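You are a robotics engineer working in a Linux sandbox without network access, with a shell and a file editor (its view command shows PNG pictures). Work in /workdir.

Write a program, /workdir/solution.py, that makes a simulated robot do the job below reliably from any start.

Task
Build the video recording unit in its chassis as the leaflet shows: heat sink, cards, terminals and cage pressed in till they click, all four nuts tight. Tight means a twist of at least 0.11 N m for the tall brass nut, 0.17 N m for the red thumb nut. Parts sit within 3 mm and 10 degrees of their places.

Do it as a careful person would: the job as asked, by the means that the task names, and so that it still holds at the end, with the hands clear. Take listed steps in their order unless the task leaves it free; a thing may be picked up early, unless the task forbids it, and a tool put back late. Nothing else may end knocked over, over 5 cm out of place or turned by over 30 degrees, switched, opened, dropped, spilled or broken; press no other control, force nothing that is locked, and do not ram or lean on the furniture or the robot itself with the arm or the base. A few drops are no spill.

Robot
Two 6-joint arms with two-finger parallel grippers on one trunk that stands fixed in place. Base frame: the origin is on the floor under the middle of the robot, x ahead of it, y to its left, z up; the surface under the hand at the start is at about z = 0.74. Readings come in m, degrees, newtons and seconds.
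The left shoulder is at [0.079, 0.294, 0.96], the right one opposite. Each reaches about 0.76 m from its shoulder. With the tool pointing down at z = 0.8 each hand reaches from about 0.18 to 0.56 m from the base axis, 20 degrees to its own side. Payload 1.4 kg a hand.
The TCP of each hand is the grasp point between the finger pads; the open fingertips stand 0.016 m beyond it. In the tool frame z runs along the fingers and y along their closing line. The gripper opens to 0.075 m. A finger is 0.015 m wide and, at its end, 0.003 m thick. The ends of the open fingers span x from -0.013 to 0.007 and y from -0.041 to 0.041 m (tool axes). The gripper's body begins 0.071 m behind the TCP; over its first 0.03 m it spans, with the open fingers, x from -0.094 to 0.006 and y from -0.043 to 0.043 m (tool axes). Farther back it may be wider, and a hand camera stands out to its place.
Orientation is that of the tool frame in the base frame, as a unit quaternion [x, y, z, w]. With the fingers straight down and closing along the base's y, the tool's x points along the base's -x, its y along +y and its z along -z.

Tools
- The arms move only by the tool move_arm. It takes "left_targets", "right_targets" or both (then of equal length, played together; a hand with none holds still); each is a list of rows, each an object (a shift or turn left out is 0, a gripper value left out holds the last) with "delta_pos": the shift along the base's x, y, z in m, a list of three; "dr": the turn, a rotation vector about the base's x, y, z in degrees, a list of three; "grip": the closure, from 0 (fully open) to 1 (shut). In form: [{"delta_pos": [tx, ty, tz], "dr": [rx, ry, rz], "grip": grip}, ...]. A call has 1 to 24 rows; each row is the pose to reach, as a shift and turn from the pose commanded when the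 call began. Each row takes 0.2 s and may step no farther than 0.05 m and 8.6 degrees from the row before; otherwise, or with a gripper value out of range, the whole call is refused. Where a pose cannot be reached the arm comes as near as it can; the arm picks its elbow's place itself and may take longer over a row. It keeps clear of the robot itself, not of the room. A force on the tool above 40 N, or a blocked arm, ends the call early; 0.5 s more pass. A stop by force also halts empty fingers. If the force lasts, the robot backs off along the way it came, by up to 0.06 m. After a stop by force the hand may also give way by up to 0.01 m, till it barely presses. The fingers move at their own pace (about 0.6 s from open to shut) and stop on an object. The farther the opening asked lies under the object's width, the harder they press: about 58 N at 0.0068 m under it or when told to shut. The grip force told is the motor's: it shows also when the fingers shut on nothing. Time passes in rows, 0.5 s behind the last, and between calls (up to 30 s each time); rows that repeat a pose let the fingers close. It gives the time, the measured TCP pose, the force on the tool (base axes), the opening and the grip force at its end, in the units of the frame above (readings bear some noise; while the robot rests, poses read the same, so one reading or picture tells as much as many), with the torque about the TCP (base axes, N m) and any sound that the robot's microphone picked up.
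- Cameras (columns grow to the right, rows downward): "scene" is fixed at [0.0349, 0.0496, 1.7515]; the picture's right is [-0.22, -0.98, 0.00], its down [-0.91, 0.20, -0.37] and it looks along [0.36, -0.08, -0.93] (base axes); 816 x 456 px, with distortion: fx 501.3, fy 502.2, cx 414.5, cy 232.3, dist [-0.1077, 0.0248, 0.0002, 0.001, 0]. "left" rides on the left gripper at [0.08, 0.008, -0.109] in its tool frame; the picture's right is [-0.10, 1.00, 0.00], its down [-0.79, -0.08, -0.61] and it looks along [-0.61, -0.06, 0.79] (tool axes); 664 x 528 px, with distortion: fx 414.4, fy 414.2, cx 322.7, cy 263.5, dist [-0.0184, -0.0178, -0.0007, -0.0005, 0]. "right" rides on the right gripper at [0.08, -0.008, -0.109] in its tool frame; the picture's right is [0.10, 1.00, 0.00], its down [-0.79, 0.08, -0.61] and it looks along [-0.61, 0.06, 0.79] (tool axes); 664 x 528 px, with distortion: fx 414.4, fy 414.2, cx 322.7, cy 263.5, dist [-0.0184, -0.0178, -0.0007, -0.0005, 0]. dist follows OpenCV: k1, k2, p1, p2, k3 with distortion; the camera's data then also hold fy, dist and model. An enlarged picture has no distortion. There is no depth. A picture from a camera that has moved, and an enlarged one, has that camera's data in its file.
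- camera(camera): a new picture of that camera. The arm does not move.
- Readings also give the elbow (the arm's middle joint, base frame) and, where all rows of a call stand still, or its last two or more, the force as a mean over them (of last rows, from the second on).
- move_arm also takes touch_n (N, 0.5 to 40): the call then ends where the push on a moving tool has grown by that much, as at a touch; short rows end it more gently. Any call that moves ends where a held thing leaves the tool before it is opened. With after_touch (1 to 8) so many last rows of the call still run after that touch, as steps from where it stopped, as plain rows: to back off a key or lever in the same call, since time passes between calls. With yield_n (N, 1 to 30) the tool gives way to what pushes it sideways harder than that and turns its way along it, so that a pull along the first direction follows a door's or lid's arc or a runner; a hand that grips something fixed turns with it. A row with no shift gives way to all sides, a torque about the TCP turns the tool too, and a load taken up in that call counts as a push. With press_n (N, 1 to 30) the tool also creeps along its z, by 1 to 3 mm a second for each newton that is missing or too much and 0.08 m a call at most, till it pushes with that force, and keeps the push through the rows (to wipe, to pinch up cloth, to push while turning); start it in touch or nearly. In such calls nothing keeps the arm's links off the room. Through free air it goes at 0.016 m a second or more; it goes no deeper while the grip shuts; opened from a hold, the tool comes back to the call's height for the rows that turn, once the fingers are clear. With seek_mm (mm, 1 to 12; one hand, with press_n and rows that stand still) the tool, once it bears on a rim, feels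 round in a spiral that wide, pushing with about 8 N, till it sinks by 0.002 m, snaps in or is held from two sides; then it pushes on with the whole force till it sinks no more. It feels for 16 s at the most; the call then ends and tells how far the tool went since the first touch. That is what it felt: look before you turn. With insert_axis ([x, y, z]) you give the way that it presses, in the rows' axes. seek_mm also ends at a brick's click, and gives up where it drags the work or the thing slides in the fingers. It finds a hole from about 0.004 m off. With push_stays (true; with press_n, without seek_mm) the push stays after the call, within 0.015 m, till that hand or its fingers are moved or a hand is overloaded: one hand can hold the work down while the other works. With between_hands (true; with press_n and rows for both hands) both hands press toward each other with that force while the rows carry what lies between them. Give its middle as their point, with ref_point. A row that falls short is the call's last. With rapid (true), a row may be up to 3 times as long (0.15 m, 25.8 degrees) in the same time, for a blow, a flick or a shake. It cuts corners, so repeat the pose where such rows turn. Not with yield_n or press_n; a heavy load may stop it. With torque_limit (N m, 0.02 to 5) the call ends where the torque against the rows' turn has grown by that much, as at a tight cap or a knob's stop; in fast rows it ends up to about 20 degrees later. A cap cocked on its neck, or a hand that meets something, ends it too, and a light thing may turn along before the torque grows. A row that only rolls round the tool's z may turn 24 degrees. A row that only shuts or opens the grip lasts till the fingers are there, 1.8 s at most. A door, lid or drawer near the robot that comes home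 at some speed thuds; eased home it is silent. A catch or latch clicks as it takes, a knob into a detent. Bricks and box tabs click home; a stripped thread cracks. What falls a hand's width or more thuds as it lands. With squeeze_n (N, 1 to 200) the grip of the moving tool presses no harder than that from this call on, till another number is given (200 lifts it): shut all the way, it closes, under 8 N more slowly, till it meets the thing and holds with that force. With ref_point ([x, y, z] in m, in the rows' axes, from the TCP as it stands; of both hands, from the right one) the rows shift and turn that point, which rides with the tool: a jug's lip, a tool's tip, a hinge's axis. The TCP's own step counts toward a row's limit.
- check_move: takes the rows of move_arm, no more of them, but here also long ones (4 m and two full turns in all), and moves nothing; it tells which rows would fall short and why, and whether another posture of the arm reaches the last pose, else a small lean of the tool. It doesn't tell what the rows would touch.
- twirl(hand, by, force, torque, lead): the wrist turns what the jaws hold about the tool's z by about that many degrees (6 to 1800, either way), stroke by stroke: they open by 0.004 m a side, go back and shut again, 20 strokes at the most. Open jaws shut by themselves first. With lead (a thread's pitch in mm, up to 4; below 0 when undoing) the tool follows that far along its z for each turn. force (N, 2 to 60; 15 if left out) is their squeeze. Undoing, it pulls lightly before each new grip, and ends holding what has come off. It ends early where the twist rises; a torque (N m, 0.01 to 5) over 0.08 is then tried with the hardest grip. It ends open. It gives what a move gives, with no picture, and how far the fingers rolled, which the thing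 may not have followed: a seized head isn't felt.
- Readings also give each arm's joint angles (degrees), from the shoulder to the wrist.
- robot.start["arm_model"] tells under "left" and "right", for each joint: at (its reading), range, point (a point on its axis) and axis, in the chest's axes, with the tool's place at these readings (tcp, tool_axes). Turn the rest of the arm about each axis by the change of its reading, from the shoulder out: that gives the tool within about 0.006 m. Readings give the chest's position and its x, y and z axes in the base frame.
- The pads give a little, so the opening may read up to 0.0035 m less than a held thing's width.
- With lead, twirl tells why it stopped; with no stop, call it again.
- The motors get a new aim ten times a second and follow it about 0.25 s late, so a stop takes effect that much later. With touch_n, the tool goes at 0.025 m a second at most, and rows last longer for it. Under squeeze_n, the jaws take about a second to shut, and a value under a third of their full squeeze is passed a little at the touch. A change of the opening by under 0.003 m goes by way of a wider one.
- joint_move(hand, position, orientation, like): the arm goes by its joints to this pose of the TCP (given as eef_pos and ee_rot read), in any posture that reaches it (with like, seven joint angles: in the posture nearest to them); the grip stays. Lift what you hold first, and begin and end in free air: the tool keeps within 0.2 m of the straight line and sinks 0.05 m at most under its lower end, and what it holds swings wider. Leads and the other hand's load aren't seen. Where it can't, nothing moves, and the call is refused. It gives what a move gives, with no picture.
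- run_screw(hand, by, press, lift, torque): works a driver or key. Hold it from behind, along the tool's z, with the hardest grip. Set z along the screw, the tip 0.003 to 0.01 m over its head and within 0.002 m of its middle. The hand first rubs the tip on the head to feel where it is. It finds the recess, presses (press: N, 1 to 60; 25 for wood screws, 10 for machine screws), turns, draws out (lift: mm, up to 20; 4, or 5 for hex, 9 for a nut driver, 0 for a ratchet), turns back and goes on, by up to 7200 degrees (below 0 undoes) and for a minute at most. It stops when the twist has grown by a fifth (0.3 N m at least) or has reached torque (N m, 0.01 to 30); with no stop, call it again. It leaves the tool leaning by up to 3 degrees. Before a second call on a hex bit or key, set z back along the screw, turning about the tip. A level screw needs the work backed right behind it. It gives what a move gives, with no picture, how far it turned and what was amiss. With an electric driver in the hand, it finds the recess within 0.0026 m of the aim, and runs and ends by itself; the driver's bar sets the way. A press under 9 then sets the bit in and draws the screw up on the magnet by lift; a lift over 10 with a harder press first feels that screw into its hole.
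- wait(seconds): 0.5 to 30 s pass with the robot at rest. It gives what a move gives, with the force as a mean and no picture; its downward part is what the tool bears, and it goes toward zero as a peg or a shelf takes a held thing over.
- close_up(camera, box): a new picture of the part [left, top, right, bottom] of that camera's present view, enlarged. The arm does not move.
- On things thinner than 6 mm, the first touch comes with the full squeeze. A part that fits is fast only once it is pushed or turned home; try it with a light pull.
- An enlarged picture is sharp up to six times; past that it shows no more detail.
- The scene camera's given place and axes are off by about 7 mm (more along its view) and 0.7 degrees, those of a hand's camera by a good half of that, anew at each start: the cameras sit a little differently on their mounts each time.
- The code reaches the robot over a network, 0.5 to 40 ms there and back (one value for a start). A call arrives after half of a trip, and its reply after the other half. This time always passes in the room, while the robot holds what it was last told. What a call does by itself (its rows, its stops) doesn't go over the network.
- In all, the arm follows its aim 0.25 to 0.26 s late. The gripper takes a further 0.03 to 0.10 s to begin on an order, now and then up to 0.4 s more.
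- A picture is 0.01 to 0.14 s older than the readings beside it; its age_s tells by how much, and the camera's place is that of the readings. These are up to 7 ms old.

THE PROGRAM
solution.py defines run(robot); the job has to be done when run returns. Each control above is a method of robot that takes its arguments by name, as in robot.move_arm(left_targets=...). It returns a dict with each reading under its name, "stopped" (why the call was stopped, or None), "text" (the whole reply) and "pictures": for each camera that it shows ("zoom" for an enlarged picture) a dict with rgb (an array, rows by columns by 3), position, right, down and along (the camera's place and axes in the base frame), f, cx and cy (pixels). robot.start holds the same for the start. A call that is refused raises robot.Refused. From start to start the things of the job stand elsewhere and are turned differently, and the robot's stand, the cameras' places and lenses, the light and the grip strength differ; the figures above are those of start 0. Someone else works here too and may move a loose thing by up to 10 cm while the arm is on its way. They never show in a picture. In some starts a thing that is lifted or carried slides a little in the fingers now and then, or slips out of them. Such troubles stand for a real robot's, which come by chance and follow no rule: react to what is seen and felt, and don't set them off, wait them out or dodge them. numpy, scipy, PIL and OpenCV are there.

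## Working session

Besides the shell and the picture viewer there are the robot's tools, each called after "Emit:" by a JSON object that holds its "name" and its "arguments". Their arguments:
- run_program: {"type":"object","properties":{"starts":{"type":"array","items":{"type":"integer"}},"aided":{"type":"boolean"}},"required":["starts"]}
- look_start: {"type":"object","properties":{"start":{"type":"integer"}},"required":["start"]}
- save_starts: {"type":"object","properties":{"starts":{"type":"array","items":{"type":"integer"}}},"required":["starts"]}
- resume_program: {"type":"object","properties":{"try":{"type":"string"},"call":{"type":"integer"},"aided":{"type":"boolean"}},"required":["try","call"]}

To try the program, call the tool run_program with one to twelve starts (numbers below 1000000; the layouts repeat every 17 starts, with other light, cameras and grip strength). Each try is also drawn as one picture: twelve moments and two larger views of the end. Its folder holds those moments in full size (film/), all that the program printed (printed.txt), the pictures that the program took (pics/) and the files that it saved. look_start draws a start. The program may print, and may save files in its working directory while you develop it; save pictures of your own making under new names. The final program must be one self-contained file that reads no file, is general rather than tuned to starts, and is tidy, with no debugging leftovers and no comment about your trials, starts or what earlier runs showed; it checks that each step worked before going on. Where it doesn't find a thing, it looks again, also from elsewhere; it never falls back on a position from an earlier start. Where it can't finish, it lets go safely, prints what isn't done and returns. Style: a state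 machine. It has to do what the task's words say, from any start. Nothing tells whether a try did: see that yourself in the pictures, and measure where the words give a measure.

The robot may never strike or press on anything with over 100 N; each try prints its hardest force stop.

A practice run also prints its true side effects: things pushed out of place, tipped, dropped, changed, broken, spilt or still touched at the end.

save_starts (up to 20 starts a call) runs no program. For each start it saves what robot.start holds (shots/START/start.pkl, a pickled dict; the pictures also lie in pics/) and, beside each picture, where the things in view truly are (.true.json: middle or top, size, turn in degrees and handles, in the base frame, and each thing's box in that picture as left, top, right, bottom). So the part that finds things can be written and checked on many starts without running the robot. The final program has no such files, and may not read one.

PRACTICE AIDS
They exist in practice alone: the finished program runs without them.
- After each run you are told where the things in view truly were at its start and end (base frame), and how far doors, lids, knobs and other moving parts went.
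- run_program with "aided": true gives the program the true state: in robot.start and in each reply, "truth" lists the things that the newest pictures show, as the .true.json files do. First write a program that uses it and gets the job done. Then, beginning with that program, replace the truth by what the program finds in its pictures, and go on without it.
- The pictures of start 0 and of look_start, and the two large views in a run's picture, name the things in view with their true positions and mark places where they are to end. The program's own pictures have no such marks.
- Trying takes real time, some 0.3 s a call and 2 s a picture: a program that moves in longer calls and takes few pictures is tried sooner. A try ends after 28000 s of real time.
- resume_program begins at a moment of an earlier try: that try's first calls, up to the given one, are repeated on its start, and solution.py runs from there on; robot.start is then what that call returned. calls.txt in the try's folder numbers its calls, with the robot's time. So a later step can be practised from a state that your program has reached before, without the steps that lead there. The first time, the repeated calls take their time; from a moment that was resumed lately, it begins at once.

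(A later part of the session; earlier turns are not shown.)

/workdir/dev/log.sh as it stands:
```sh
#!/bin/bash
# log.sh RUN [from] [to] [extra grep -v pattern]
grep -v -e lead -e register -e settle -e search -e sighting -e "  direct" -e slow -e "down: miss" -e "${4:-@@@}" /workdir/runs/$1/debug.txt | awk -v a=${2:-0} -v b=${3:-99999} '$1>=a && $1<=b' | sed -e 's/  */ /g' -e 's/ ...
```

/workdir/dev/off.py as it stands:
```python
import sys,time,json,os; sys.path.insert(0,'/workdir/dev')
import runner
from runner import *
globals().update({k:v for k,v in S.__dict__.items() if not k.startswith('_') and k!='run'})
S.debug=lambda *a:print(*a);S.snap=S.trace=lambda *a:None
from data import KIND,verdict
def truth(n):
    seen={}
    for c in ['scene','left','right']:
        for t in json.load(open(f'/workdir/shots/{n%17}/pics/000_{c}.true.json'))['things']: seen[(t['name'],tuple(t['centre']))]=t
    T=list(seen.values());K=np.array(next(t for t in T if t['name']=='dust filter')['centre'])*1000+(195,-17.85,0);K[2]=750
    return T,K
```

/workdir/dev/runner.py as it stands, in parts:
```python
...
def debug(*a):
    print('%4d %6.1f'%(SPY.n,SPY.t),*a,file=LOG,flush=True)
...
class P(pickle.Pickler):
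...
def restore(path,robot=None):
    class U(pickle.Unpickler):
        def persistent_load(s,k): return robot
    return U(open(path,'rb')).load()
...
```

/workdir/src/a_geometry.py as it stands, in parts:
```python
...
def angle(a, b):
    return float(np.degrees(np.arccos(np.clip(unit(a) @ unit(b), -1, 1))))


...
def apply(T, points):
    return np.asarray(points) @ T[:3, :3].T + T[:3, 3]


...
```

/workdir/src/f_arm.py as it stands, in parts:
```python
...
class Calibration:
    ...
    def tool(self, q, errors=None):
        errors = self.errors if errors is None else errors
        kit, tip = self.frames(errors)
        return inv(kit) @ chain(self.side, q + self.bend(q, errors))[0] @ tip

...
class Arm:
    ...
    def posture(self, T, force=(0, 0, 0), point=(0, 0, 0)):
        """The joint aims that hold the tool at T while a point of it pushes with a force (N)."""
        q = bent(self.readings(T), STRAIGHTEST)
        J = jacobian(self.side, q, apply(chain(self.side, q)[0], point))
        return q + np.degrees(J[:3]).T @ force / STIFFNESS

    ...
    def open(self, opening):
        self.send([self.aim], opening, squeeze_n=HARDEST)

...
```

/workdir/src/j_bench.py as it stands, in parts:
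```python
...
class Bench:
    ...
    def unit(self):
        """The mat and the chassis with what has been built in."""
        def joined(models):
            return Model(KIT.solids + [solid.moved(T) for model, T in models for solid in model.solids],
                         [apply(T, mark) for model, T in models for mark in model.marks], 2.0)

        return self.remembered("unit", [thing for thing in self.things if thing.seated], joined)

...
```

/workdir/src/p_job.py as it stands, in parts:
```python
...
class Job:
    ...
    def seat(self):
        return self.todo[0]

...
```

```bash
cd /workdir && W=170 bash dev/log.sh 030_start93 312 382 "MOVED\|settle"; echo; W=170 bash dev/log.sh 030_start88 935 1080 "MOVED\|settle\|register"
```

```text
 312 566.7 closed: width 14.7 of 16.0 squeeze 55.1 miss [-1.9 0.4 -0.7]
 317 571.8 true [29.0, -4.1, 23.0] yaw 30.0 tilt 0 [12.0, 34.0]
 317 571.8 true [-23.0, 74.8, 47.0] yaw -40.0 tilt 8 [34.0, 59.0]
 317 571.8 held 0.77/0.82 e20/19 from anchor [1.3 -0. 1.4 0. -5.8 0.] 
 322 575.1 true [29.0, -4.1, 23.0] yaw 30.0 tilt 0 [12.0, 34.0]
 322 575.1 true [-27.0, 69.8, 39.0] yaw -40.0 tilt 14 [25.0, 52.0]
 322 575.1 held 0.65/0.65 e16/16 from anchor [1.1 -0. 1.4 0. -4.4 0.] 
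 324 578.7 lowered to 3.5: [2.7 -1.9 3.3 -0.7 -0.8 0.] 
 327 581.9 UNSTEADY left [0.2 0. -0.1 0. -0.1 -0.] [1.2 1.1 0.6 -0.1 -0. 0.2]
 328 582.9 push 2: off [2.6 -1.3 -1.5] turn [-0.2 -0.5 0.] F [-1.5 -0.9 0.5] w 14.7 
 330 582.9 true [29.0, -4.1, 23.0] yaw 30.0 tilt 0 [12.0, 34.0]
 330 582.9 true [-22.0, 70.8, 29.0] yaw -40.0 tilt 13 [16.0, 42.0]
 330 582.9 held 0.74/0.74 e23/25 from anchor [0.9 0. 0. 0. 7.4 0.] 
 330 582.9 seen at [3. -6.3 5.9 -11.8 1.4 -0.]
 333 586.5 tug [array([-15.1, -0.1, -2.5]), array([-5.5, 1.7, -2.]), array([-6.4, 0.4, -2.8])] play 9.8
 340 592.0 true [29.0, -4.1, 23.0] yaw 30.0 tilt 0 [12.0, 34.0]
 340 592.0 true [-29.0, 67.8, 23.0] yaw -43.0 tilt 0 [12.0, 34.0]
 340 592.0 seated 0.10 c-0.64 s1.00 n146 off [0.1 0.5 5.5 0.1 -0.6 0.]
 344 601.1 true [29.0, -4.1, 23.0] yaw 30.0 tilt 0 [12.0, 34.0]
 344 601.1 true [-29.0, 67.8, 23.0] yaw -43.0 tilt 0 [12.0, 34.0]
 347 605.5 true [29.0, -4.1, 23.0] yaw 30.0 tilt 0 [12.0, 34.0]
 347 605.5 true [-29.0, 67.8, 23.0] yaw -43.0 tilt 0 [12.0, 34.0]
 347 605.5 located 0.83 c0.81 s1.00 at [-29.2 67.3 11.7] up [-0.01 -0. 1.]
 347 605.5 plan 1.6 left w16 lean 21>21 onto seat [-29. 67. 23.] > [-24. 75. 12.]
 351 611.0 true [29.0, -4.1, 23.0] yaw 30.0 tilt 0 [12.0, 34.0]
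 351 611.0 true [-29.0, 67.8, 23.0] yaw -43.0 tilt 0 [12.0, 34.0]
 351 611.0 seen 0.81 c0.81 s1.00 moved 0.2 0.4
 355 615.8 at grip: miss [-1.1 0.8 -1.] 0.2 force [-5.1 3.6 -0.3]
 356 616.7 closed: width 14.9 of 16.0 squeeze 54.9 miss [-0.8 0.3 -1.6]
 361 620.7 true [29.0, -4.1, 23.0] yaw 30.0 tilt 0 [12.0, 34.0]
 361 620.7 true [-26.0, 75.8, 37.0] yaw -65.0 tilt 0 [26.0, 48.0]
 361 620.7 held 0.83/0.84 e34/31 from anchor [0.1 0.1 0.4 0.2 -0.7 -0.1] 
 363 624.2 lowered to 3.5: [0.9 -1.6 10.7 -0.3 -0.5 0.] 
 365 625.9 push 2: off [0.6 -2. 6.5] turn [-0.2 -0.4 0.2] F [0.8 -0.5 5.2] w 14.9 
 367 625.9 true [29.0, -4.1, 23.0] yaw 30.0 tilt 0 [11.0, 34.0]
 367 625.9 true [-22.0, 73.8, 34.0] yaw -65.0 tilt 1 [23.0, 45.0]
 367 625.9 held 0.83/0.83 e34/32 from anchor [0.1 0.1 0.4 0.1 -0.9 -0.] 
 367 625.9 seen at [2.1 -1.5 11.7 -0.3 -0.8 0.]
 370 633.7 wiggle: off [-0.2 1.3 -6.4] turn [0.2 0.3 -0.1] 
 374 637.4 push 2: off [-0.4 0.8 0.7] turn [0.1 -0.1 0.] F [1.4 -1.5 1.9] w 14.9 
 376 637.4 true [29.0, -4.1, 23.0] yaw 31.0 tilt 0 [12.0, 34.0]
 376 637.4 true [-25.0, 75.8, 27.0] yaw -64.0 tilt 0 [16.0, 38.0]
 376 637.4 held 0.85/0.86 e35/36 from anchor [-0. 0.1 0.4 0. -0.4 -0.] 
 376 637.4 seen at [-1. 0.8 4.9 0.4 0.5 0.]
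 379 640.8 tug [array([1.6, 2.8, 0.4]), array([-2.2, -3.7, 0.5]), array([0.2, -0.2, 0.5])] play 7.5

 938 1650.5 at grip: miss [0.5 -0.2 -1.8] 0.4 force [0.2 -0.2 0.4]
 939 1652.0 closed: width 22.3 of 24.0 squeeze 48.0 miss [0.5 -0.2 -1.8]
 944 1659.5 true [52.0, -24.2, 92.0] yaw -174.0 tilt 0 [85.0, 99.0]
 944 1659.5 held 0.84/0.85 e32/34 from anchor [0.4 -0. 1.1 -0.1 -4.6 -0.1] 
 947 1661.1 true [52.0, -24.2, 92.0] yaw -174.0 tilt 0 [85.0, 99.0]
 947 1661.1 held 0.81/0.85 e33/32 from anchor [-0.1 -0.1 0.5 0.1 1.4 0.] 
 950 1662.7 true [52.0, -24.2, 92.0] yaw -174.0 tilt 0 [85.0, 99.0]
 950 1662.7 held 0.81/0.86 e36/35 from anchor [-0.1 -0.1 0.5 0.1 1.5 0.] 
 952 1666.1 lowered to 3.5: [0.4 0.6 6.1 0.3 0. 0.] 
 954 1667.8 push 2: off [0.4 0.4 2.2] turn [0.1 0. 0.1] F [0.9 0.8 3.3] w 22.3 
 956 1667.8 true [52.0, -24.2, 92.0] yaw -174.0 tilt 0 [85.0, 99.0]
 956 1667.8 held 0.80/0.83 e36/31 from anchor [-0.3 -0.1 0.3 0.1 3. 0.] 
 956 1667.8 seen at [0.3 1. 6.4 1.7 0.7 0.]
 958 1674.7 wiggle: off [0.4 0.6 -0.1] turn [0.3 0.3 -0.5] 
 959 1675.5 push 2: off [0.2 0.9 2.6] turn [0.3 0.3 0.] F [-3.1 -2.5 2.] w 22.3 
 961 1675.5 true [52.0, -24.2, 92.0] yaw -174.0 tilt 0 [85.0, 99.0]
 961 1675.5 held 0.79/0.81 e33/30 from anchor [-0.5 -0.1 0.2 0.1 4.2 0.] 
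 961 1675.5 seen at [0.3 1.1 6.4 1.4 0.8 -0.]
 961 1675.5 TROUBLE in lower: the red nut does not go in
 968 1681.4 true [52.0, -24.2, 92.0] yaw -174.0 tilt 0 [85.0, 99.0]
 968 1681.4 held 0.81/0.86 e35/33 from anchor [-0.6 -0.1 0.1 0. 5. 0.] 
 970 1685.9 lowered to 3.5: [-1.3 1.7 11.3 0.7 0.1 -0.] 
 972 1687.6 push 2: off [-0.7 1. 7.7] turn [0.7 -0.2 -0.1] F [0.7 1.2 3.1] w 22.3 
 974 1687.6 true [52.0, -24.2, 92.0] yaw -174.0 tilt 0 [85.0, 99.0]
 974 1687.6 held 0.79/0.82 e35/30 from anchor [-0.5 -0.1 0.2 0. 4.6 0.] 
 974 1687.6 seen at [-1.4 2.7 11.8 0.5 0. 0.]
 977 1695.3 wiggle: off [0.9 0.1 -5.1] turn [-0.2 -0.2 -0.2] 
 979 1697.1 push 2: off [0.5 0.2 3.2] turn [-0.2 -0.1 -0.1] F [3.5 2. 3.5] w 22.3 
 981 1697.1 true [52.0, -24.2, 92.0] yaw -174.0 tilt 0 [85.0, 99.0]
 981 1697.1 held 0.79/0.79 e34/37 from anchor [-0.4 -0.1 0.1 0.1 4.8 0.] 
 981 1697.1 seen at [0.5 0.1 6.8 0.1 -0.1 0.]
 981 1697.1 TROUBLE in lower: the red nut does not go in
 987 1702.1 true [52.0, -24.2, 92.0] yaw -174.0 tilt 0 [85.0, 99.0]
 987 1702.1 held 0.81/0.82 e30/32 from anchor [0.1 0. 1.1 -0.1 -4.2 -0.1] 
 991 1704.9 true [52.0, -24.2, 92.0] yaw -174.0 tilt 0 [85.0, 99.0]
 991 1704.9 held 0.81/0.85 e36/39 from anchor [-0.6 -0.1 0.1 0.1 5.3 0.] 
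 994 1706.5 true [52.0, -24.2, 92.0] yaw -174.0 tilt 0 [85.0, 99.0]
 994 1706.5 held 0.80/0.84 e38/40 from anchor [-0.5 -0.1 0.1 0.1 5.1 0.] 
 996 1710.2 lowered to 3.5: [1. -1. 6.8 0.2 -0.2 0.] 
 998 1711.9 push 2: off [0.5 0.3 3.1] turn [0. -0.2 -0.] F [-1.5 -1. 3.] w 22.3 
1000 1711.9 true [52.0, -24.2, 92.0] yaw -174.0 tilt 0 [85.0, 99.0]
1000 1711.9 held 0.78/0.78 e37/37 from anchor [-0.5 -0.1 0.1 0.1 5.2 0.] 
1000 1711.9 seen at [0.6 0.1 6.6 0.5 0.3 0.]
1002 1718.7 wiggle: off [-0.4 1.5 -0.2] turn [0.4 0.3 -0.3] 
1003 1719.4 push 2: off [-0.8 1.4 3.1] turn [0.6 0.4 -0.3] F [1.5 1.3 2.7] w 22.3 
1005 1719.4 true [52.0, -24.2, 92.0] yaw -174.0 tilt 0 [85.0, 99.0]
1005 1719.4 held 0.77/0.78 e33/30 from anchor [-0.4 -0.1 0.1 0.1 5. 0.] 
1005 1719.4 seen at [0.5 0.3 6.6 0.4 0.3 -0.]
1005 1719.4 TROUBLE in lower: the red nut does not go in
1009 1724.7 UNSTEADY right [-0. 0.1 -0.1 0.6 0. -0.1] [-1.6 -1.1 0. -0.2 0.4 0.1]
1010 1725.7 plan 9.5 right w24 lean 18>18 onto ground [-281. -150. -1.] > [-195. -72. 0.]
1014 1732.3 true [52.0, -24.2, 92.0] yaw -174.0 tilt 0 [85.0, 99.0]
1014 1732.3 held 0.86/0.88 e39/40 from anchor [-0.5 -0.1 0.1 0. 5.5 0.] 
1018 1735.2 true [52.0, -24.2, 92.0] yaw -174.0 tilt 0 [85.0, 99.0]
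1018 1735.2 held 0.87/0.87 e41/41 from anchor [-0.5 -0.1 0.1 0. 5.7 0.] 
1019 1737.3 lowered to 0.0: [-3.4 1.3 3.1 0.3 0.5 -0.] 
1024 1742.4 plan 1.7 left w24 lean 3>3 onto seat [-195. -72. 7.] > [-53. -24. 86.]
1028 1755.7 true [52.0, -24.2, 92.0] yaw -174.0 tilt 0 [85.0, 99.0]
1028 1755.7 seen 0.84 c0.80 s1.00 moved 3.6 0.0
1031 1759.7 at grip: miss [0.4 -0.7 0.5] 0.4 force [-0.1 0.3 0.3]
1032 1760.8 closed: width 22.9 of 24.0 squeeze 49.9 miss [0.4 -0.6 2.]
1037 1766.5 true [52.0, -24.2, 92.0] yaw -174.0 tilt 0 [85.0, 99.0]
1037 1766.5 held 0.83/0.83 e37/41 from anchor [-0.7 -0. -0.8 0.1 -1.2 0.] 
1039 1771.3 lowered to 3.5: [1.3 0.1 8.4 -0. 0. 0.] 
1040 1772.0 push 2: off [-0.5 -1. 4.5] turn [-0.2 -0.1 -0.] F [-0.8 0.6 4.8] w 22.9 
1042 1772.0 true [52.0, -24.2, 92.0] yaw -174.0 tilt 0 [85.0, 99.0]
1042 1772.0 held 0.84/0.84 e41/41 from anchor [-0.7 -0. -0.9 0.1 -1.1 0.] 
1042 1772.0 seen at [1.5 0.7 7.9 -0.2 -0.1 -0.]
1045 1779.7 wiggle: off [-4. 4.3 -4.1] turn [1.2 1.1 0.3] 
1049 1783.5 push 2: off [-3.6 4.4 -1.] turn [1.1 0.8 0.3] F [0.7 -0.3 2.9] w 22.9 
1051 1783.5 true [52.0, -24.2, 92.0] yaw -174.0 tilt 0 [85.0, 99.0]
1051 1783.5 held 0.85/0.85 e38/41 from anchor [-0.7 -0. -0.9 0.1 -1.1 0.] 
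1051 1783.5 seen at [-1.5 7.2 3.2 1.2 0.9 -0.]
1054 1787.0 tug [array([4.2, -0.8, 0.7]), array([-1.7, 7.4, 0.3]), array([-0.5, 4.9, 0.5])] play 10.1
1054 1787.0 TROUBLE in lower: the red nut does not go in
1059 1790.3 true [52.0, -24.2, 92.0] yaw -174.0 tilt 0 [85.0, 99.0]
1059 1790.3 held 0.85/0.85 e42/42 from anchor [-0.7 -0. -0.9 0.1 -1.2 0.] 
1061 1794.2 lowered to 3.5: [-3.7 -1.8 7.2 0.2 -0.2 -0.] 
1062 1794.9 push 2: off [-0.9 0.1 3.6] turn [0. -0. 0.1] F [2.1 -1. 4.8] w 22.9 
1064 1794.9 true [52.0, -24.2, 92.0] yaw -174.0 tilt 0 [85.0, 99.0]
1064 1794.9 held 0.82/0.82 e40/40 from anchor [-0.7 -0. -0.9 0.1 -1.2 0.] 
1064 1794.9 seen at [-4.6 -2.6 7.5 0.1 -0.1 0.]
1067 1802.5 wiggle: off [2.3 1.1 -5.] turn [0.5 -0.2 -0.3] 
1071 1806.4 push 2: off [2. -0. -1.7] turn [0.3 -0.4 -0.] F [1.7 -0.8 1.2] w 22.9 
1073 1806.4 true [52.0, -24.2, 92.0] yaw -174.0 tilt 0 [85.0, 99.0]
1073 1806.4 held 0.82/0.83 e38/40 from anchor [-0.3 -0. -0.7 0.1 -3.1 0.] 
1073 1806.4 seen at [-0.5 -1.8 2.5 -1. 1.1 0.]
1076 1810.0 tug [array([1. , -0.6, 0.2]), array([-0.4, 3.4, -0.5]), array([0.7, 0.7, -0.1])] play 4.3
```

```bash
cd /workdir && sed -n '378,381p' runs/030_start87/calls.txt | cut -c1-400; python - <<'E'
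import glob,re,numpy as np
E
```

```text
378 596.6 s move_arm
379 597.7 s move_arm
380 598.6 s move_arm
381 600.0 s move_arm
```

```bash
cd /workdir && cat > tmp/q10.py <<'E'
import sys,re,glob;sys.path.insert(0,'/workdir/dev')
from off import *
from builtins import print
np.set_printoptions(suppress=True,linewidth=200)
for f in sorted(glob.glob('/workdir/runs/030_*/debug.txt')):
    d=f[:-9];st=sorted(glob.glob(d+'states/*.pkl'))
    for l in open(f):
        if ' tug ' not in l: continue
        n=int(l.split()[0]);P=np.array([[float(x) for x in m.split(',')] for m in re.findall(r'array\(\[(.*?)\]\)',l)])
        s=next(x for x in st if int(x.split('/')[-1][:4])>=n);j=restore(s);m=j.now.move;a=j.arms[m.side]
        T=m.end@m.grip;foot=apply(inv(m.grip),np.zeros(3));u=unit(T[:3,1]*(1,1,0))
        Q=[apply(a.calibration.tool(a.posture(T,p*u-Z,foot)),foot) for p in(3,-3)]
        free=np.linalg.norm(Q[0]-Q[1]);r=np.linalg.norm(P[0]-P[1])
        print(d[-4:-1],n,j.seat.kind[:3],'free %.1f range %.1f ratio %.2f'%(free,r,r/free),'side %.2f'%(2*np.linalg.norm(P[:2,:2],axis=1).max()/free),'back %.1f'%np.linalg.norm(P[2,:2]),'lean %.0f'%angle(T[:3,2],-Z))
E
python tmp/q10.py | sort -k9 -n
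```

```text
100 1053 red free 44.0 range 3.3 ratio 0.07 side 0.08 back 0.6 lean 12
t91 257 bra free 54.4 range 3.8 ratio 0.07 side 0.08 back 0.7 lean 0
t88 1076 red free 51.6 range 4.3 ratio 0.08 side 0.13 back 1.0 lean 3
t98 1029 red free 43.7 range 3.6 ratio 0.08 side 0.12 back 0.2 lean 18
t98 147 bra free 51.7 range 4.3 ratio 0.08 side 0.09 back 0.8 lean 12
t98 328 bra free 49.1 range 4.0 ratio 0.08 side 0.11 back 0.2 lean 57
t88 151 bra free 48.6 range 4.5 ratio 0.09 side 0.12 back 1.0 lean 60
t96 110 bra free 47.2 range 4.4 ratio 0.09 side 0.11 back 0.9 lean 21
100 155 bra free 43.2 range 4.2 ratio 0.10 side 0.12 back 1.1 lean 30
t97 1072 red free 43.8 range 4.4 ratio 0.10 side 0.13 back 0.6 lean 21
101 113 bra free 55.5 range 6.4 ratio 0.11 side 0.15 back 2.2 lean 36
t85 1109 red free 43.2 range 4.8 ratio 0.11 side 0.12 back 0.5 lean 21
t87 1345 red free 45.7 range 4.9 ratio 0.11 side 0.13 back 0.6 lean 12
t88 839 red free 46.1 range 5.3 ratio 0.11 side 0.14 back 0.3 lean 12
t96 1072 red free 44.4 range 5.0 ratio 0.11 side 0.13 back 0.1 lean 21
t96 257 bra free 44.3 range 5.1 ratio 0.11 side 0.12 back 0.6 lean 51
t98 924 red free 41.2 range 4.5 ratio 0.11 side 0.14 back 0.3 lean 24
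t99 135 bra free 45.3 range 4.8 ratio 0.11 side 0.11 back 0.4 lean 30
t86 324 bra free 54.8 range 6.5 ratio 0.12 side 0.14 back 1.3 lean 33
t88 306 bra free 47.3 range 5.5 ratio 0.12 side 0.13 back 0.9 lean 0
t93 121 bra free 54.8 range 6.8 ratio 0.12 side 0.18 back 1.1 lean 36
t99 1170 red free 36.1 range 4.4 ratio 0.12 side 0.14 back 0.4 lean 33
100 370 bra free 47.4 range 6.3 ratio 0.13 side 0.14 back 0.8 lean 18
101 1103 red free 32.9 range 4.2 ratio 0.13 side 0.15 back 0.2 lean 45
101 329 bra free 48.9 range 6.4 ratio 0.13 side 0.14 back 0.6 lean 24
t87 130 bra free 54.9 range 7.1 ratio 0.13 side 0.13 back 0.2 lean 36
t91 1040 red free 29.0 range 3.8 ratio 0.13 side 0.18 back 0.4 lean 48
t93 1148 red free 49.0 range 6.3 ratio 0.13 side 0.14 back 0.8 lean 36
t97 305 bra free 44.8 range 5.8 ratio 0.13 side 0.17 back 0.4 lean 6
t93 1329 red free 34.6 range 5.0 ratio 0.14 side 0.16 back 0.3 lean 45
t99 340 bra free 49.5 range 7.2 ratio 0.14 side 0.16 back 0.8 lean 21
101 945 red free 48.5 range 7.1 ratio 0.15 side 0.17 back 1.2 lean 36
t85 122 bra free 51.1 range 7.8 ratio 0.15 side 0.20 back 0.3 lean 33
t85 299 bra free 44.4 range 6.6 ratio 0.15 side 0.17 back 0.1 lean 15
t85 983 red free 50.1 range 7.4 ratio 0.15 side 0.19 back 2.3 lean 39
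t86 1061 red free 54.6 range 8.4 ratio 0.15 side 0.18 back 1.4 lean 45
t87 455 bra free 49.4 range 7.5 ratio 0.15 side 0.17 back 0.8 lean 27
t96 956 red free 45.6 range 6.9 ratio 0.15 side 0.16 back 0.5 lean 27
t97 941 red free 46.6 range 7.0 ratio 0.15 side 0.21 back 1.5 lean 30
100 930 red free 46.5 range 7.3 ratio 0.16 side 0.20 back 0.4 lean 27
t87 1219 red free 50.7 range 8.1 ratio 0.16 side 0.16 back 0.2 lean 39
t91 888 red free 46.1 range 7.5 ratio 0.16 side 0.21 back 0.9 lean 27
t93 379 bra free 46.7 range 7.5 ratio 0.16 side 0.18 back 0.3 lean 21
t97 150 bra free 48.0 range 7.8 ratio 0.16 side 0.19 back 0.9 lean 30
t99 1040 red free 47.8 range 7.6 ratio 0.16 side 0.18 back 0.3 lean 33
t86 102 bra free 52.5 range 8.8 ratio 0.17 side 0.17 back 0.3 lean 36
t86 1234 red free 47.8 range 8.1 ratio 0.17 side 0.21 back 0.3 lean 30
t91 98 bra free 48.0 range 8.2 ratio 0.17 side 0.22 back 0.6 lean 30
t88 1054 red free 51.6 range 10.1 ratio 0.20 side 0.29 back 4.9 lean 3
t93 333 bra free 48.3 range 9.8 ratio 0.20 side 0.63 back 6.4 lean 21
t87 399 bra free 55.8 range 16.5 ratio 0.30 side 0.39 back 1.9 lean 51
t87 415 bra free 55.8 range 17.0 ratio 0.30 side 0.36 back 1.9 lean 51
t87 380 bra free 55.8 range 17.1 ratio 0.31 side 0.37 back 1.2 lean 51
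```

```bash
cd /workdir && W=150 bash dev/log.sh 030_start93 575 800 "MOVED\|UNSTEADY"
```

```text
 576 1018.2 true [-75.0, 167.8, 14.0] yaw -90.0 tilt 0 [0.0, 28.0]
 576 1018.2 seen 0.78 c0.68 s0.78 moved 0.7 0.1
 581 1025.0 at grip: miss [-0.1 -0.4 0.5] 0.2 force [0.8 -0.3 0.2]
 582 1025.7 closed: width 3.8 of 4.4 squeeze 54.6 miss [-0.4 -0.6 0.5]
 586 1029.7 true [-32.0, 30.8, 37.0] yaw -90.0 tilt 0 [23.0, 51.0]
 586 1029.7 held 0.77/0.79 e39/39 from anchor [-0.8 -0.2 0.3 0.3 -2. 0.1] 
 588 1033.7 lowered to 1.1: [0.1 -3. 4.6 -0.7 0. -0.1] 
 590 1035.4 push 2: off [-0. -2.8 3.1] turn [-0.6 0. 0.] F [3.2 -1. 3.3] w 3.8 
 592 1035.4 true [-29.0, 25.8, 32.0] yaw -90.0 tilt 1 [17.0, 46.0]
 592 1035.4 held 0.78/0.80 e37/40 from anchor [-0.8 -0.1 0.3 0.2 -1.6 0.1] 
 592 1035.4 seen at [-0.2 -3.7 5.9 -0.5 -0.2 -0.]
 594 1042.3 wiggle: off [0.5 -2.4 -0.5] turn [-0.7 -0.1 -0.2] 
 595 1043.0 push 2: off [1.4 -2.5 4.6] turn [-0.7 0.1 -0.3] F [6.6 -3.3 4.5] w 3.8 
 597 1043.0 true [-29.0, 25.8, 31.0] yaw -90.0 tilt 1 [17.0, 46.0]
 597 1043.0 held 0.78/0.79 e37/38 from anchor [-0.8 -0.2 0.3 0.3 -1.7 0.1] 
 597 1043.0 seen at [-0.3 -3.6 5.5 -0.6 0.2 -0.3]
 599 1045.6 push 6: off [-1.1 -2.7 3.] turn [-0.2 0.4 -0.2] F [-3.4 0.3 7.] w 3.8 
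 601 1047.4 push 9: off [-1.5 -2.5 1.4] turn [-0.2 0.4 -0.2] F [2.6 -0.5 9.8] w 3.8 
 603 1049.1 push 12: off [-3.5 -2.5 -1.1] turn [-0. 0.7 -0.2] F [1.6 -1.2 12.] w 3.8 
 605 1050.9 push 15: off [-5.4 -3.9 -2.2] turn [-0.1 0.7 -0.3] F [0. -0.1 14.8] w 3.8 
 605 1050.9 TROUBLE in press: the memory card does not click
 611 1055.9 true [-30.0, 27.8, 45.0] yaw -90.0 tilt 2 [30.0, 60.0]
 611 1055.9 held 0.74/0.75 e37/39 from anchor [-0.2 -0.2 0.4 0.1 -0.4 0.1] 
 614 1060.9 lowered to 1.1: [-0. -1.2 6.7 -0.5 0.8 0.3] 
 616 1062.7 push 2: off [-0.3 -1.7 3.9] turn [-0.9 0.5 0.2] F [2.5 -2.4 2.6] w 3.8 
 618 1062.7 true [-28.0, 27.8, 32.0] yaw -89.0 tilt 1 [18.0, 46.0]
 618 1062.7 held 0.79/0.82 e37/38 from anchor [-0.7 -0.1 0.4 0.3 -1.6 -0.] 
 618 1062.7 seen at [0.9 -2.4 6.2 -2.1 0.7 0.4]
 620 1069.7 wiggle: off [0. -3.2 -0.5] turn [-0.8 0.6 -0.1] 
 621 1070.5 push 2: off [-0.3 -4.5 5.1] turn [-0.9 0.5 -0.2] F [7.5 -4.1 4.3] w 3.8 
 623 1070.5 true [-29.0, 26.8, 31.0] yaw -90.0 tilt 0 [17.0, 46.0]
 623 1070.5 held 0.76/0.77 e35/34 from anchor [-0.8 -0.1 0.4 0.2 -1.7 0.1] 
 623 1070.5 seen at [-0.3 -3.8 5.7 -1.1 0.4 -0.2]
 625 1073.0 push 6: off [0.1 -1.6 3.1] turn [-0.8 0.7 -0.] F [1. -0.9 7.2] w 3.8 
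 627 1074.8 push 9: off [-0.1 -1.4 0.6] turn [-0.7 0.7 -0.] F [3.7 -2.1 10.] w 3.8 
 629 1076.6 push 12: off [-1.8 -1. -0.8] turn [-0.5 1.1 -0.] F [1.8 -1.5 12.6] w 3.8 
 631 1078.3 push 15: off [-3.8 -2.9 -2.3] turn [-0.5 1.2 -0.2] F [1.6 -1. 15.1] w 3.8 
 633 1080.1 push 18: off [-4.4 -3.9 -6.4] turn [-0.5 1.5 -0.3] F [1.1 1. 15.] w 3.8 snap
 639 1087.4 == terminal [46. 57. 11.6]
 639 1087.4 plan 23.0 left w24 lean 39>39 onto seat [-191. 194. 9.] > [46. 57. 12.]
 642 1120.0 true [-40.0, 145.8, 9.0] yaw 162.0 tilt 0 [0.0, 19.0]
 642 1120.0 true [-192.0, 194.8, 9.0] yaw 168.0 tilt 0 [0.0, 19.0]
 642 1120.0 seen 0.82 c0.80 s1.00 moved 1.4 0.5
 646 1125.5 at grip: miss [0.1 0.5 0.3] 0.2 force [0.7 0.3 -1.]
 647 1126.4 closed: width 22.6 of 24.0 squeeze 54.8 miss [-0.2 0.9 0.4]
 651 1132.5 true [-40.0, 145.8, 9.0] yaw 162.0 tilt 0 [0.0, 19.0]
 651 1132.5 true [40.0, 54.8, 39.0] yaw -90.0 tilt 3 [29.0, 49.0]
 651 1132.5 held 0.83/0.83 e75/75 from anchor [-0.9 -0. -0.9 0. 1.5 -0.] 
 653 1136.5 lowered to 0.0: [0.4 0.2 0.6 -0. -0.3 0.4] 
 656 1139.2 push 2: off [0.3 0.6 -0.7] turn [-0. -0.2 0.1] F [1.3 0.4 2.5] w 22.6 
 658 1139.2 true [-40.0, 145.8, 9.0] yaw 162.0 tilt 0 [0.0, 19.0]
 658 1139.2 true [44.0, 56.8, 22.0] yaw -89.0 tilt 4 [12.0, 32.0]
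 658 1139.2 held 0.85/0.85 e55/55 from anchor [-1.1 -0. -0.9 0.1 1.8 -0.1] 
 658 1139.2 seen at [0.9 0.1 0.6 -0.1 -0. 0.3]
 661 1142.7 push 6: off [-0.1 -0.7 -2.] turn [-0.7 -0.3 0.2] F [4.4 -2.3 5.2] w 22.6 snap
 667 1149.7 == terminal [46. 25. 11.6]
 667 1149.7 plan 7.9 left w24 lean 42>42 onto seat [-40. 145. 9.] > [46. 25. 12.]
 671 1156.1 true [-40.0, 145.8, 9.0] yaw 162.0 tilt 0 [0.0, 19.0]
 671 1156.1 true [45.0, 56.8, 21.0] yaw -89.0 tilt 0 [12.0, 31.0]
 671 1156.1 seen 0.84 c0.82 s1.00 moved 0.9 0.5
 679 1166.8 at grip: miss [0.9 -0.4 1.8] 0.4 force [2.5 -0.7 -0.2]
 680 1167.7 closed: width 23.1 of 24.0 squeeze 54.8 miss [0.8 -0.3 1.6]
 687 1177.5 true [43.0, 25.8, 40.0] yaw -90.0 tilt 0 [31.0, 50.0]
 687 1177.5 true [45.0, 56.8, 21.0] yaw -89.0 tilt 0 [12.0, 31.0]
 687 1177.5 held 0.83/0.83 e64/64 from anchor [-0.8 -0. -0.9 0. 0.8 -0.] 
 689 1181.8 lowered to 0.0: [1.7 0.7 1.5 -0.1 -0.4 0.1] 
 692 1184.5 push 2: off [1.3 -0.2 0.5] turn [0.2 -0.1 0.1] F [0.2 0.5 2.5] w 23.1 
 694 1184.5 true [45.0, 24.8, 23.0] yaw -90.0 tilt 1 [14.0, 33.0]
 694 1184.5 true [45.0, 56.8, 21.0] yaw -89.0 tilt 0 [12.0, 31.0]
 694 1184.5 held 0.88/0.88 e35/35 from anchor [-0.9 -0. -1. -0. 0.9 0.1] 
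 694 1184.5 seen at [2.4 -0.5 1.9 0.3 0. -0.]
 696 1186.9 push 6: off [2.8 1. -0.4] turn [0.1 -0.1 -0.1] F [2.2 -1.1 7.3] w 23.1 
 698 1188.7 push 9: off [1. -0.1 -2.] turn [0. 0.2 -0.4] F [1.3 -0.3 8.1] w 23.1 
 700 1190.4 push 12: off [-0.6 0.1 -4.1] turn [0.1 0.6 -0.5] F [1.6 -1.6 11.9] w 23.1 
 701 1191.7 !! move_arm stopped in row 1 (left hand): the arm was blocked (hand on something outside); the commanded pose is now the measured one
 702 1192.7 push 15: off [4. 0.8 2.6] turn [0.1 -0.7 0.1] F [-2.7 1.9 -0.3] w 23.1 
 702 1192.7 TROUBLE in press: the terminal does not click
 709 1198.5 true [40.0, 24.8, 39.0] yaw -91.0 tilt 1 [29.0, 48.0]
 709 1198.5 true [45.0, 56.8, 21.0] yaw -89.0 tilt 0 [12.0, 31.0]
 709 1198.5 held 0.86/0.86 e68/68 from anchor [-0.8 -0. -0.9 0. 0.8 0.] 
 711 1202.5 lowered to 0.0: [0.5 -2.2 4.4 -0.7 -0.4 -0.3] 
 713 1204.2 push 2: off [0.4 -1.6 2.9] turn [-0.4 0.1 -0.3] F [-2.7 2.2 2.5] w 23.1 
 715 1204.2 true [43.0, 23.8, 26.0] yaw -91.0 tilt 1 [16.0, 36.0]
 715 1204.2 true [45.0, 56.8, 21.0] yaw -89.0 tilt 0 [12.0, 31.0]
 715 1204.2 held 0.85/0.85 e46/46 from anchor [-0.9 -0. -0.9 -0. 0.8 0.] 
 715 1204.2 seen at [1.2 -1.5 4.6 -0.4 0.1 -0.3]
 717 1211.1 wiggle: off [0.9 -1.7 -2.5] turn [-0.5 -0. -0.2] 
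 721 1214.9 push 2: off [1.8 -0.9 1.9] turn [-0.3 -0.1 -0.1] F [-2.2 1.4 3.1] w 22.9 
 723 1214.9 true [44.0, 24.8, 24.0] yaw -90.0 tilt 1 [14.0, 33.0]
 723 1214.9 true [45.0, 56.8, 21.0] yaw -89.0 tilt 0 [12.0, 31.0]
 723 1214.9 held 0.86/0.86 e37/37 from anchor [-0.9 -0. -1. -0. 0.9 0.1] 
 723 1214.9 seen at [2.1 -0.4 2. -0.2 0. -0.2]
 726 1218.4 push 6: off [1.2 -1.5 0.1] turn [-0.4 0. -0.3] F [2.6 -2.6 7.] w 22.9 
 728 1220.1 push 9: off [0.4 -1. -1.6] turn [-0.3 0.4 -0.5] F [0.4 -0.3 8.5] w 22.9 
 729 1221.4 !! move_arm stopped in row 1 (left hand): the arm was blocked (hand on something outside); the commanded pose is now the measured one
 730 1222.4 push 12: off [2.8 -1.3 3.7] turn [-0.2 -0.6 0.] F [-2.3 1.5 -0.4] w 22.9 
 730 1222.4 TROUBLE in press: the terminal does not click
 739 1230.0 true [41.0, 22.8, 41.0] yaw -91.0 tilt 1 [32.0, 51.0]
 739 1230.0 true [45.0, 56.8, 21.0] yaw -89.0 tilt 0 [12.0, 31.0]
 739 1230.0 held 0.84/0.84 e65/65 from anchor [-0.8 -0. -0.9 0. 0.8 0.] 
 741 1234.4 lowered to 0.0: [1.6 -1.2 4.2 -0.2 0.1 -0.1] 
 743 1236.1 push 2: off [-1.4 -1.4 3.1] turn [-0. 0.2 -0.1] F [0.9 0.7 2.6] w 22.9 
 745 1236.1 true [44.0, 23.8, 26.0] yaw -90.0 tilt 1 [16.0, 36.0]
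 745 1236.1 true [45.0, 56.8, 21.0] yaw -89.0 tilt 0 [12.0, 31.0]
 745 1236.1 held 0.86/0.86 e47/47 from anchor [-0.8 -0. -1. -0. 0.8 0.1] 
 745 1236.1 seen at [1.5 -1.3 4.4 0. 0.1 -0.2]
 747 1243.2 wiggle: off [-0.4 -1.6 -2.5] turn [0.1 0.3 -0.] 
 752 1248.0 push 2: off [0.7 -0.8 1.6] turn [0.1 0.1 -0.] F [-1.2 1.1 2.9] w 22.9 
 754 1248.0 true [45.0, 24.8, 23.0] yaw -90.0 tilt 1 [14.0, 33.0]
 754 1248.0 true [45.0, 56.8, 21.0] yaw -89.0 tilt 0 [12.0, 31.0]
 754 1248.0 held 0.87/0.88 e39/30 from anchor [-0.9 -0. -1. -0. 0.9 0.1] 
 754 1248.0 seen at [2.5 -0.7 1.9 0.2 0.2 -0.]
 756 1250.4 push 6: off [0.6 -2. 0.3] turn [-0.6 -0.5 -0.2] F [0. 0.4 6.2] w 22.9 
 759 1253.4 push 9: off [-0.4 -1.4 -1.5] turn [-0.3 0.2 -0.3] F [-1. 1.6 9.4] w 22.9 
 760 1254.7 !! move_arm stopped in row 1 (left hand): the arm was blocked (hand on something outside); the commanded pose is now the measured one
 761 1255.7 push 12: off [2.8 -1. 3.6] turn [-0.1 -0.6 0.1] F [-2.1 1.9 1.2] w 22.9 
 761 1255.7 TROUBLE in press: the terminal does not click
 765 1260.1 plan 16.7 left w24 lean 42>39 onto ground [-40. 144. 9.] > [-208. 98. 0.]
 768 1265.8 true [-211.0, 97.8, 15.0] yaw -135.0 tilt 3 [6.0, 25.0]
 768 1265.8 true [45.0, 56.8, 21.0] yaw -89.0 tilt 0 [12.0, 31.0]
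 768 1265.8 held 0.79/0.79 e56/56 from anchor [-0.7 -0. -0.9 0.1 0.8 -0.] 
 770 1269.1 lowered to 0.0: [-3.3 0.3 -0.7 0.1 0.2 -0.3] 
 776 1276.1 plan 7.6 right w24 lean 39>39 onto seat [-208. 98. 9.] > [46. 25. 12.]
 781 1288.0 true [-214.0, 97.8, 9.0] yaw -136.0 tilt 0 [0.0, 19.0]
 781 1288.0 true [45.0, 56.8, 21.0] yaw -89.0 tilt 0 [12.0, 31.0]
 781 1288.0 seen 0.80 c0.86 s1.00 moved 7.5 0.9
 786 1294.2 at grip: miss [-0.1 -0.3 -0.1] 0.2 force [-0.2 0.4 0.6]
 787 1295.1 closed: width 22.6 of 24.0 squeeze 55.2 miss [0.2 -0.4 0.5]
 794 1305.1 true [39.0, 26.8, 44.0] yaw 91.0 tilt 1 [34.0, 53.0]
 794 1305.1 true [45.0, 56.8, 21.0] yaw -89.0 tilt 0 [12.0, 31.0]
 794 1305.1 held 0.87/0.87 e76/76 from anchor [-0.1 0.2 -0.9 -0.2 1.3 0.2] 
 798 1307.7 true [43.0, 25.8, 35.0] yaw 90.0 tilt 2 [26.0, 45.0]
 798 1307.7 true [45.0, 56.8, 21.0] yaw -89.0 tilt 0 [12.0, 31.0]
 798 1307.7 held 0.86/0.86 e78/78 from anchor [-0.1 0.2 -0.9 -0.2 1.4 0.2] 
 800 1311.5 lowered to 0.0: [-0.2 1.2 4.3 0.3 -0.8 0.2] 
```

```bash
cd /workdir && W=140 bash dev/log.sh 030_start87 990 1195 "MOVED\|UNSTEADY" | grep -v "true \[-1[56]"
```

```text
 992 1531.3 true [-7.0, -48.2, 124.0] yaw -90.0 tilt 1 [89.0, 159.0]
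 992 1531.3 held 0.78/0.78 e58/58 from anchor [-1.7 -0.1 0.6 -0.3 0.4 0.4] 
 999 1538.3 true [-3.0, -44.2, 74.0] yaw -90.0 tilt 1 [38.0, 109.0]
 999 1538.3 held 0.78/0.78 e59/59 from anchor [-1.6 -0.1 0.5 -0.2 0.4 0.4] 
1001 1545.8 lowered to 13.3: [-0.3 0.3 15.7 -0.1 -0. 0.2] 
1005 1550.4 push 2: off [4.6 0.4 11.] turn [0. -1.1 0.3] F [2.5 0.6 4.1] w 15.1 
1007 1550.4 true [-2.0, -44.2, 58.0] yaw -90.0 tilt 5 [19.0, 98.0]
1007 1550.4 held 0.70/0.75 e48/54 from anchor [-2.7 -0. 0. 0.1 6.5 0.3] 
1007 1550.4 seen at [-1.4 0.3 13.2 -0.3 4.9 0.3]
1010 1559.3 wiggle: off [-1.8 -0.6 1.3] turn [-0.1 0.3 -0.1] 
1014 1563.8 push 2: off [2.7 -0. 11.1] turn [-0. -0.7 0.2] F [0. -1. 3.2] w 15.1 
1016 1563.8 true [-5.0, -45.2, 57.0] yaw -90.0 tilt 7 [16.0, 98.0]
1016 1563.8 held 0.52/0.76 e26/51 from anchor [-3.8 -0.2 -0.7 -0.1 14.1 0.3] SLID
1016 1563.8 seen at [-5.6 -0.1 12.5 0.2 6.9 0.2]
1016 1563.8 TROUBLE in lower: the disk does not go in
1022 1572.2 true [-9.0, -47.2, 115.0] yaw -90.0 tilt 2 [78.0, 152.0]
1022 1572.2 held 0.77/0.77 e54/54 from anchor [-0.1 -0.1 0.2 0.1 0.1 0.1] 
1029 1579.0 true [-4.0, -44.2, 68.0] yaw -89.0 tilt 1 [33.0, 104.0]
1029 1579.0 held 0.81/0.81 e58/58 from anchor [-0.5 -0.1 0.1 0. 0.7 0.1] 
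1031 1583.5 lowered to 13.3: [0.6 -1. 15.8 -0.3 -0.2 -0.] 
1033 1585.2 push 2: off [0.3 -1.1 2.] turn [-0.1 -0.1 0.] F [1.1 -0.4 1.6] w 15.1 
1035 1585.2 true [-4.0, -45.2, 61.0] yaw -90.0 tilt 2 [25.0, 98.0]
1035 1585.2 held 0.78/0.78 e52/53 from anchor [-0.3 -0. -0.2 -0.2 3. -0.1] 
1035 1585.2 seen at [-2. -0.6 16.7 -0.2 1.8 0.3]
1037 1593.5 wiggle: off [0.6 -1. -0.1] turn [-0. -0.1 -0.1] 
1038 1594.2 push 2: off [1.7 0.4 2.3] turn [-0.1 -0.3 0.1] F [0.5 -1. 0.] w 15.1 
1040 1594.2 true [-1.0, -45.2, 60.0] yaw -90.0 tilt 1 [25.0, 96.0]
1040 1594.2 held 0.77/0.77 e50/51 from anchor [-0.5 0. -0.3 -0.1 3.4 0.1] 
1040 1594.2 seen at [1.6 -0.3 15.6 -0. 0.1 -0.1]
1040 1594.2 TROUBLE in lower: the disk does not go in
1046 1600.5 true [-5.0, -45.2, 120.0] yaw -90.0 tilt 1 [84.0, 157.0]
1046 1600.5 held 0.82/0.82 e59/59 from anchor [-0.3 -0.1 -0.3 0.1 3.5 0.] 
1052 1606.2 true [-5.0, -45.2, 68.0] yaw -90.0 tilt 1 [32.0, 104.0]
1052 1606.2 held 0.81/0.81 e58/58 from anchor [-0.4 -0.1 -0.2 0.1 3.5 0.1] 
1054 1610.1 lowered to 13.3: [3.2 0.4 15.9 0.1 -0.5 -0.1] 
1056 1611.9 push 2: off [0.7 0.7 2.] turn [0.1 -0.4 -0.1] F [1.4 0.7 2.5] w 15.1 
1058 1611.9 true [0.0, -44.2, 61.0] yaw -90.0 tilt 0 [26.0, 96.0]
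1058 1611.9 held 0.80/0.80 e56/56 from anchor [-0.6 -0.1 -0.1 0. 3.5 0.2] 
1058 1611.9 seen at [3.7 1. 16.5 0.1 -0.6 0.]
1061 1619.8 wiggle: off [-1.3 -0.9 -6.6] turn [-0.1 0.3 -0.2] 
1065 1624.0 push 2: off [-0.6 -0.5 -0.3] turn [0. 0.2 -0.] F [2.1 0.4 1.8] w 15.1 
1067 1624.0 true [-1.0, -45.2, 44.0] yaw -90.0 tilt 0 [9.0, 79.0]
1067 1624.0 held 0.73/0.73 e43/43 from anchor [-0.3 -0. -0.4 -0.2 3.1 0.1] 
1067 1624.0 seen at [1.8 0.1 -0.6 0.1 -0.3 0.]
1075 1631.2 true [-1.0, -45.2, 44.0] yaw -90.0 tilt 0 [9.0, 79.0]
1075 1631.2 seated 0.75 c0.89 s0.67 n208 off [1. -0.2 -0.3 -0.1 -0.6 -0.2]
1075 1631.2 == disk [0. -76. 8.7]
1075 1631.2 plan 1.3 right w15 lean 24>24 onto seat [-160. -222. 35.] > [0. -76. 9.]
1079 1635.9 true [-1.0, -45.2, 44.0] yaw -90.0 tilt 0 [9.0, 79.0]
1079 1635.9 seen 0.82 c0.88 s0.81 moved 0.5 0.3
1082 1642.7 at grip: miss [0.3 0.1 1.] 0.3 force [-0.1 1.1 1.2]
1083 1644.3 closed: width 15.1 of 15.0 squeeze 47.1 miss [0.6 0.1 1.]
1089 1650.9 true [-1.0, -45.2, 44.0] yaw -90.0 tilt 0 [9.0, 79.0]
1089 1650.9 true [-6.0, -82.2, 64.0] yaw -90.0 tilt 1 [28.0, 99.0]
1089 1650.9 held 0.70/0.70 e49/50 from anchor [0.2 -0.3 0.3 0.2 -0.5 0.2] 
1094 1655.3 true [-1.0, -45.2, 44.0] yaw -90.0 tilt 0 [9.0, 79.0]
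1094 1655.3 true [-3.0, -78.2, 66.0] yaw -90.0 tilt 0 [31.0, 102.0]
1094 1655.3 held 0.79/0.79 e62/65 from anchor [-0.8 -0.1 1.7 -0. -1.3 0.5] 
1096 1660.0 lowered to 13.3: [1.2 -0.4 11.7 -0.1 -0. -0.] 
1099 1663.3 push 2: off [0.7 -0.4 -1.7] turn [0. -0.2 0.] F [3.5 1. 1.4] w 15.1 
1101 1663.3 true [-1.0, -45.2, 44.0] yaw -90.0 tilt 0 [9.0, 79.0]
1101 1663.3 true [-2.0, -77.2, 44.0] yaw -90.0 tilt 0 [9.0, 79.0]
1101 1663.3 held 0.73/0.74 e46/50 from anchor [-0.8 -0.1 1.7 0.1 -1.3 0.5] 
1101 1663.3 seen at [1.4 -0.4 -0.7 -0.2 -0.3 -0.1]
1110 1672.4 true [-1.0, -45.2, 44.0] yaw -90.0 tilt 0 [9.0, 79.0]
1110 1672.4 true [-2.0, -77.2, 44.0] yaw -90.0 tilt 0 [9.0, 79.0]
1110 1672.4 seated 0.77 c0.89 s0.74 n221 off [-0.1 -0. -0.7 0. 0.1 0.3]
1110 1672.4 == lid [0. 0. 20.]
1110 1672.4 plan 47.9 right w28 lean 8>0 onto ground [10. -223. 41.] > [-178. 10. 0.]
1113 1680.0 true [8.0, -225.2, 41.0] yaw -90.0 tilt 0 [0.0, 83.0]
1113 1680.0 seen 0.86 c0.88 s0.67 moved 2.7 0.4
1116 1686.1 at grip: miss [-0.9 -0.3 0.9] 0.2 force [-4.7 0.7 0.1]
1117 1687.2 closed: width 29.1 of 28.0 squeeze 46.1 miss [0.3 0.5 0.5]
1125 1697.5 true [-171.0, 8.8, 77.0] yaw -90.0 tilt 1 [33.0, 121.0]
1125 1697.5 held 0.81/0.82 e165/166 from anchor [-0.2 -0.1 1.1 -0.6 0.6 -0.3] 
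1130 1703.1 true [-178.0, 7.8, 50.0] yaw -90.0 tilt 0 [8.0, 92.0]
1130 1703.1 held 0.81/0.81 e162/163 from anchor [-0.1 -0.1 0.6 -0.2 0.4 -0.2] 
1131 1705.9 lowered to 0.0: [2.7 0.2 0.6 0. -0.5 -0.1] 
1136 1711.2 plan 30.2 right w28 lean 36>36 onto seat [-178. 10. 42.] > [3. 0. 20.]
1141 1723.0 true [-177.0, 9.8, 41.0] yaw -90.0 tilt 0 [0.0, 83.0]
1141 1723.0 seen 0.90 c0.89 s0.67 moved 1.4 0.1
1144 1727.0 at grip: miss [-0.2 0.3 0.5] 0.2 force [-0.5 0.2 1.1]
1145 1728.2 closed: width 27.9 of 28.0 squeeze 48.1 miss [-0. 0. 0.5]
1146 1730.3 !! move_arm stopped in row 4 (right hand): the held thing left the tool; the commanded pose is now the measured one
1147 1731.4 TROUBLE in grip: the arm was stopped
1152 1735.8 plan 32.2 right w28 lean 39>39 onto seat [-183. 8. 42.] > [3. 0. 20.]
1156 1747.6 true [-183.0, 6.8, 41.0] yaw -90.0 tilt 0 [0.0, 83.0]
1156 1747.6 seen 0.92 c0.89 s0.64 moved 0.9 0.3
1159 1751.8 at grip: miss [0.3 -0.4 0.4] 0.4 force [0.2 0.3 1.]
1160 1752.9 closed: width 27.8 of 28.0 squeeze 49.0 miss [0. -0.3 0.7]
1168 1761.7 true [-8.0, 0.8, 147.0] yaw -90.0 tilt 7 [97.0, 198.0]
1168 1761.7 held 0.84/0.85 e184/186 from anchor [0.2 -0.1 0.3 0.2 -0.3 -0.] 
1174 1769.0 true [-1.0, -1.2, 80.0] yaw -90.0 tilt 4 [33.0, 127.0]
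1174 1769.0 held 0.84/0.84 e186/185 from anchor [0.2 -0. 0.4 0.2 -0.3 0.1] 
1176 1773.7 lowered to 7.0: [2.4 1.4 9.6 0.2 -0.8 0.2] 
1178 1775.5 push 2: off [2.1 1.9 1.5] turn [0.5 -0.4 -0.1] F [-1.9 0.8 -1.2] w 27.8 
1180 1775.5 true [-1.0, -1.2, 70.0] yaw -90.0 tilt 3 [24.0, 116.0]
1180 1775.5 held 0.84/0.84 e184/184 from anchor [0.4 -0. 0.4 0.3 -0.5 0.] 
1180 1775.5 seen at [2. 1.6 8.6 0.2 -0.4 -0.1]
1182 1783.2 wiggle: off [1.8 1.6 -1.] turn [0.6 -0.1 -0.4] 
1186 1787.4 push 8: off [0.3 1.4 2.9] turn [0.8 0.2 -0.5] F [-0.5 0.7 4.6] w 27.8 
1188 1787.4 true [-1.0, -1.2, 68.0] yaw -91.0 tilt 2 [22.0, 113.0]
1188 1787.4 held 0.80/0.81 e171/171 from anchor [0.5 -0.1 -0.9 0.2 -1.5 -0.1] 
1188 1787.4 seen at [-0.9 -1.6 4.3 -0. 0.3 -0.6]
1195 1794.4 true [-1.0, -0.2, 61.0] yaw -90.0 tilt 1 [17.0, 105.0]
1195 1794.4 seated 0.91 c0.89 s0.57 n613 off [-0.4 -1.8 -0.6 -1.7 0. 0.1]
1195 1794.4 == red nut [53. -24.5 86.]
1195 1794.4 plan 6.3 right w24 lean 39>39 onto seat [-226. -299. 7.] > [53. -24. 86.]
```

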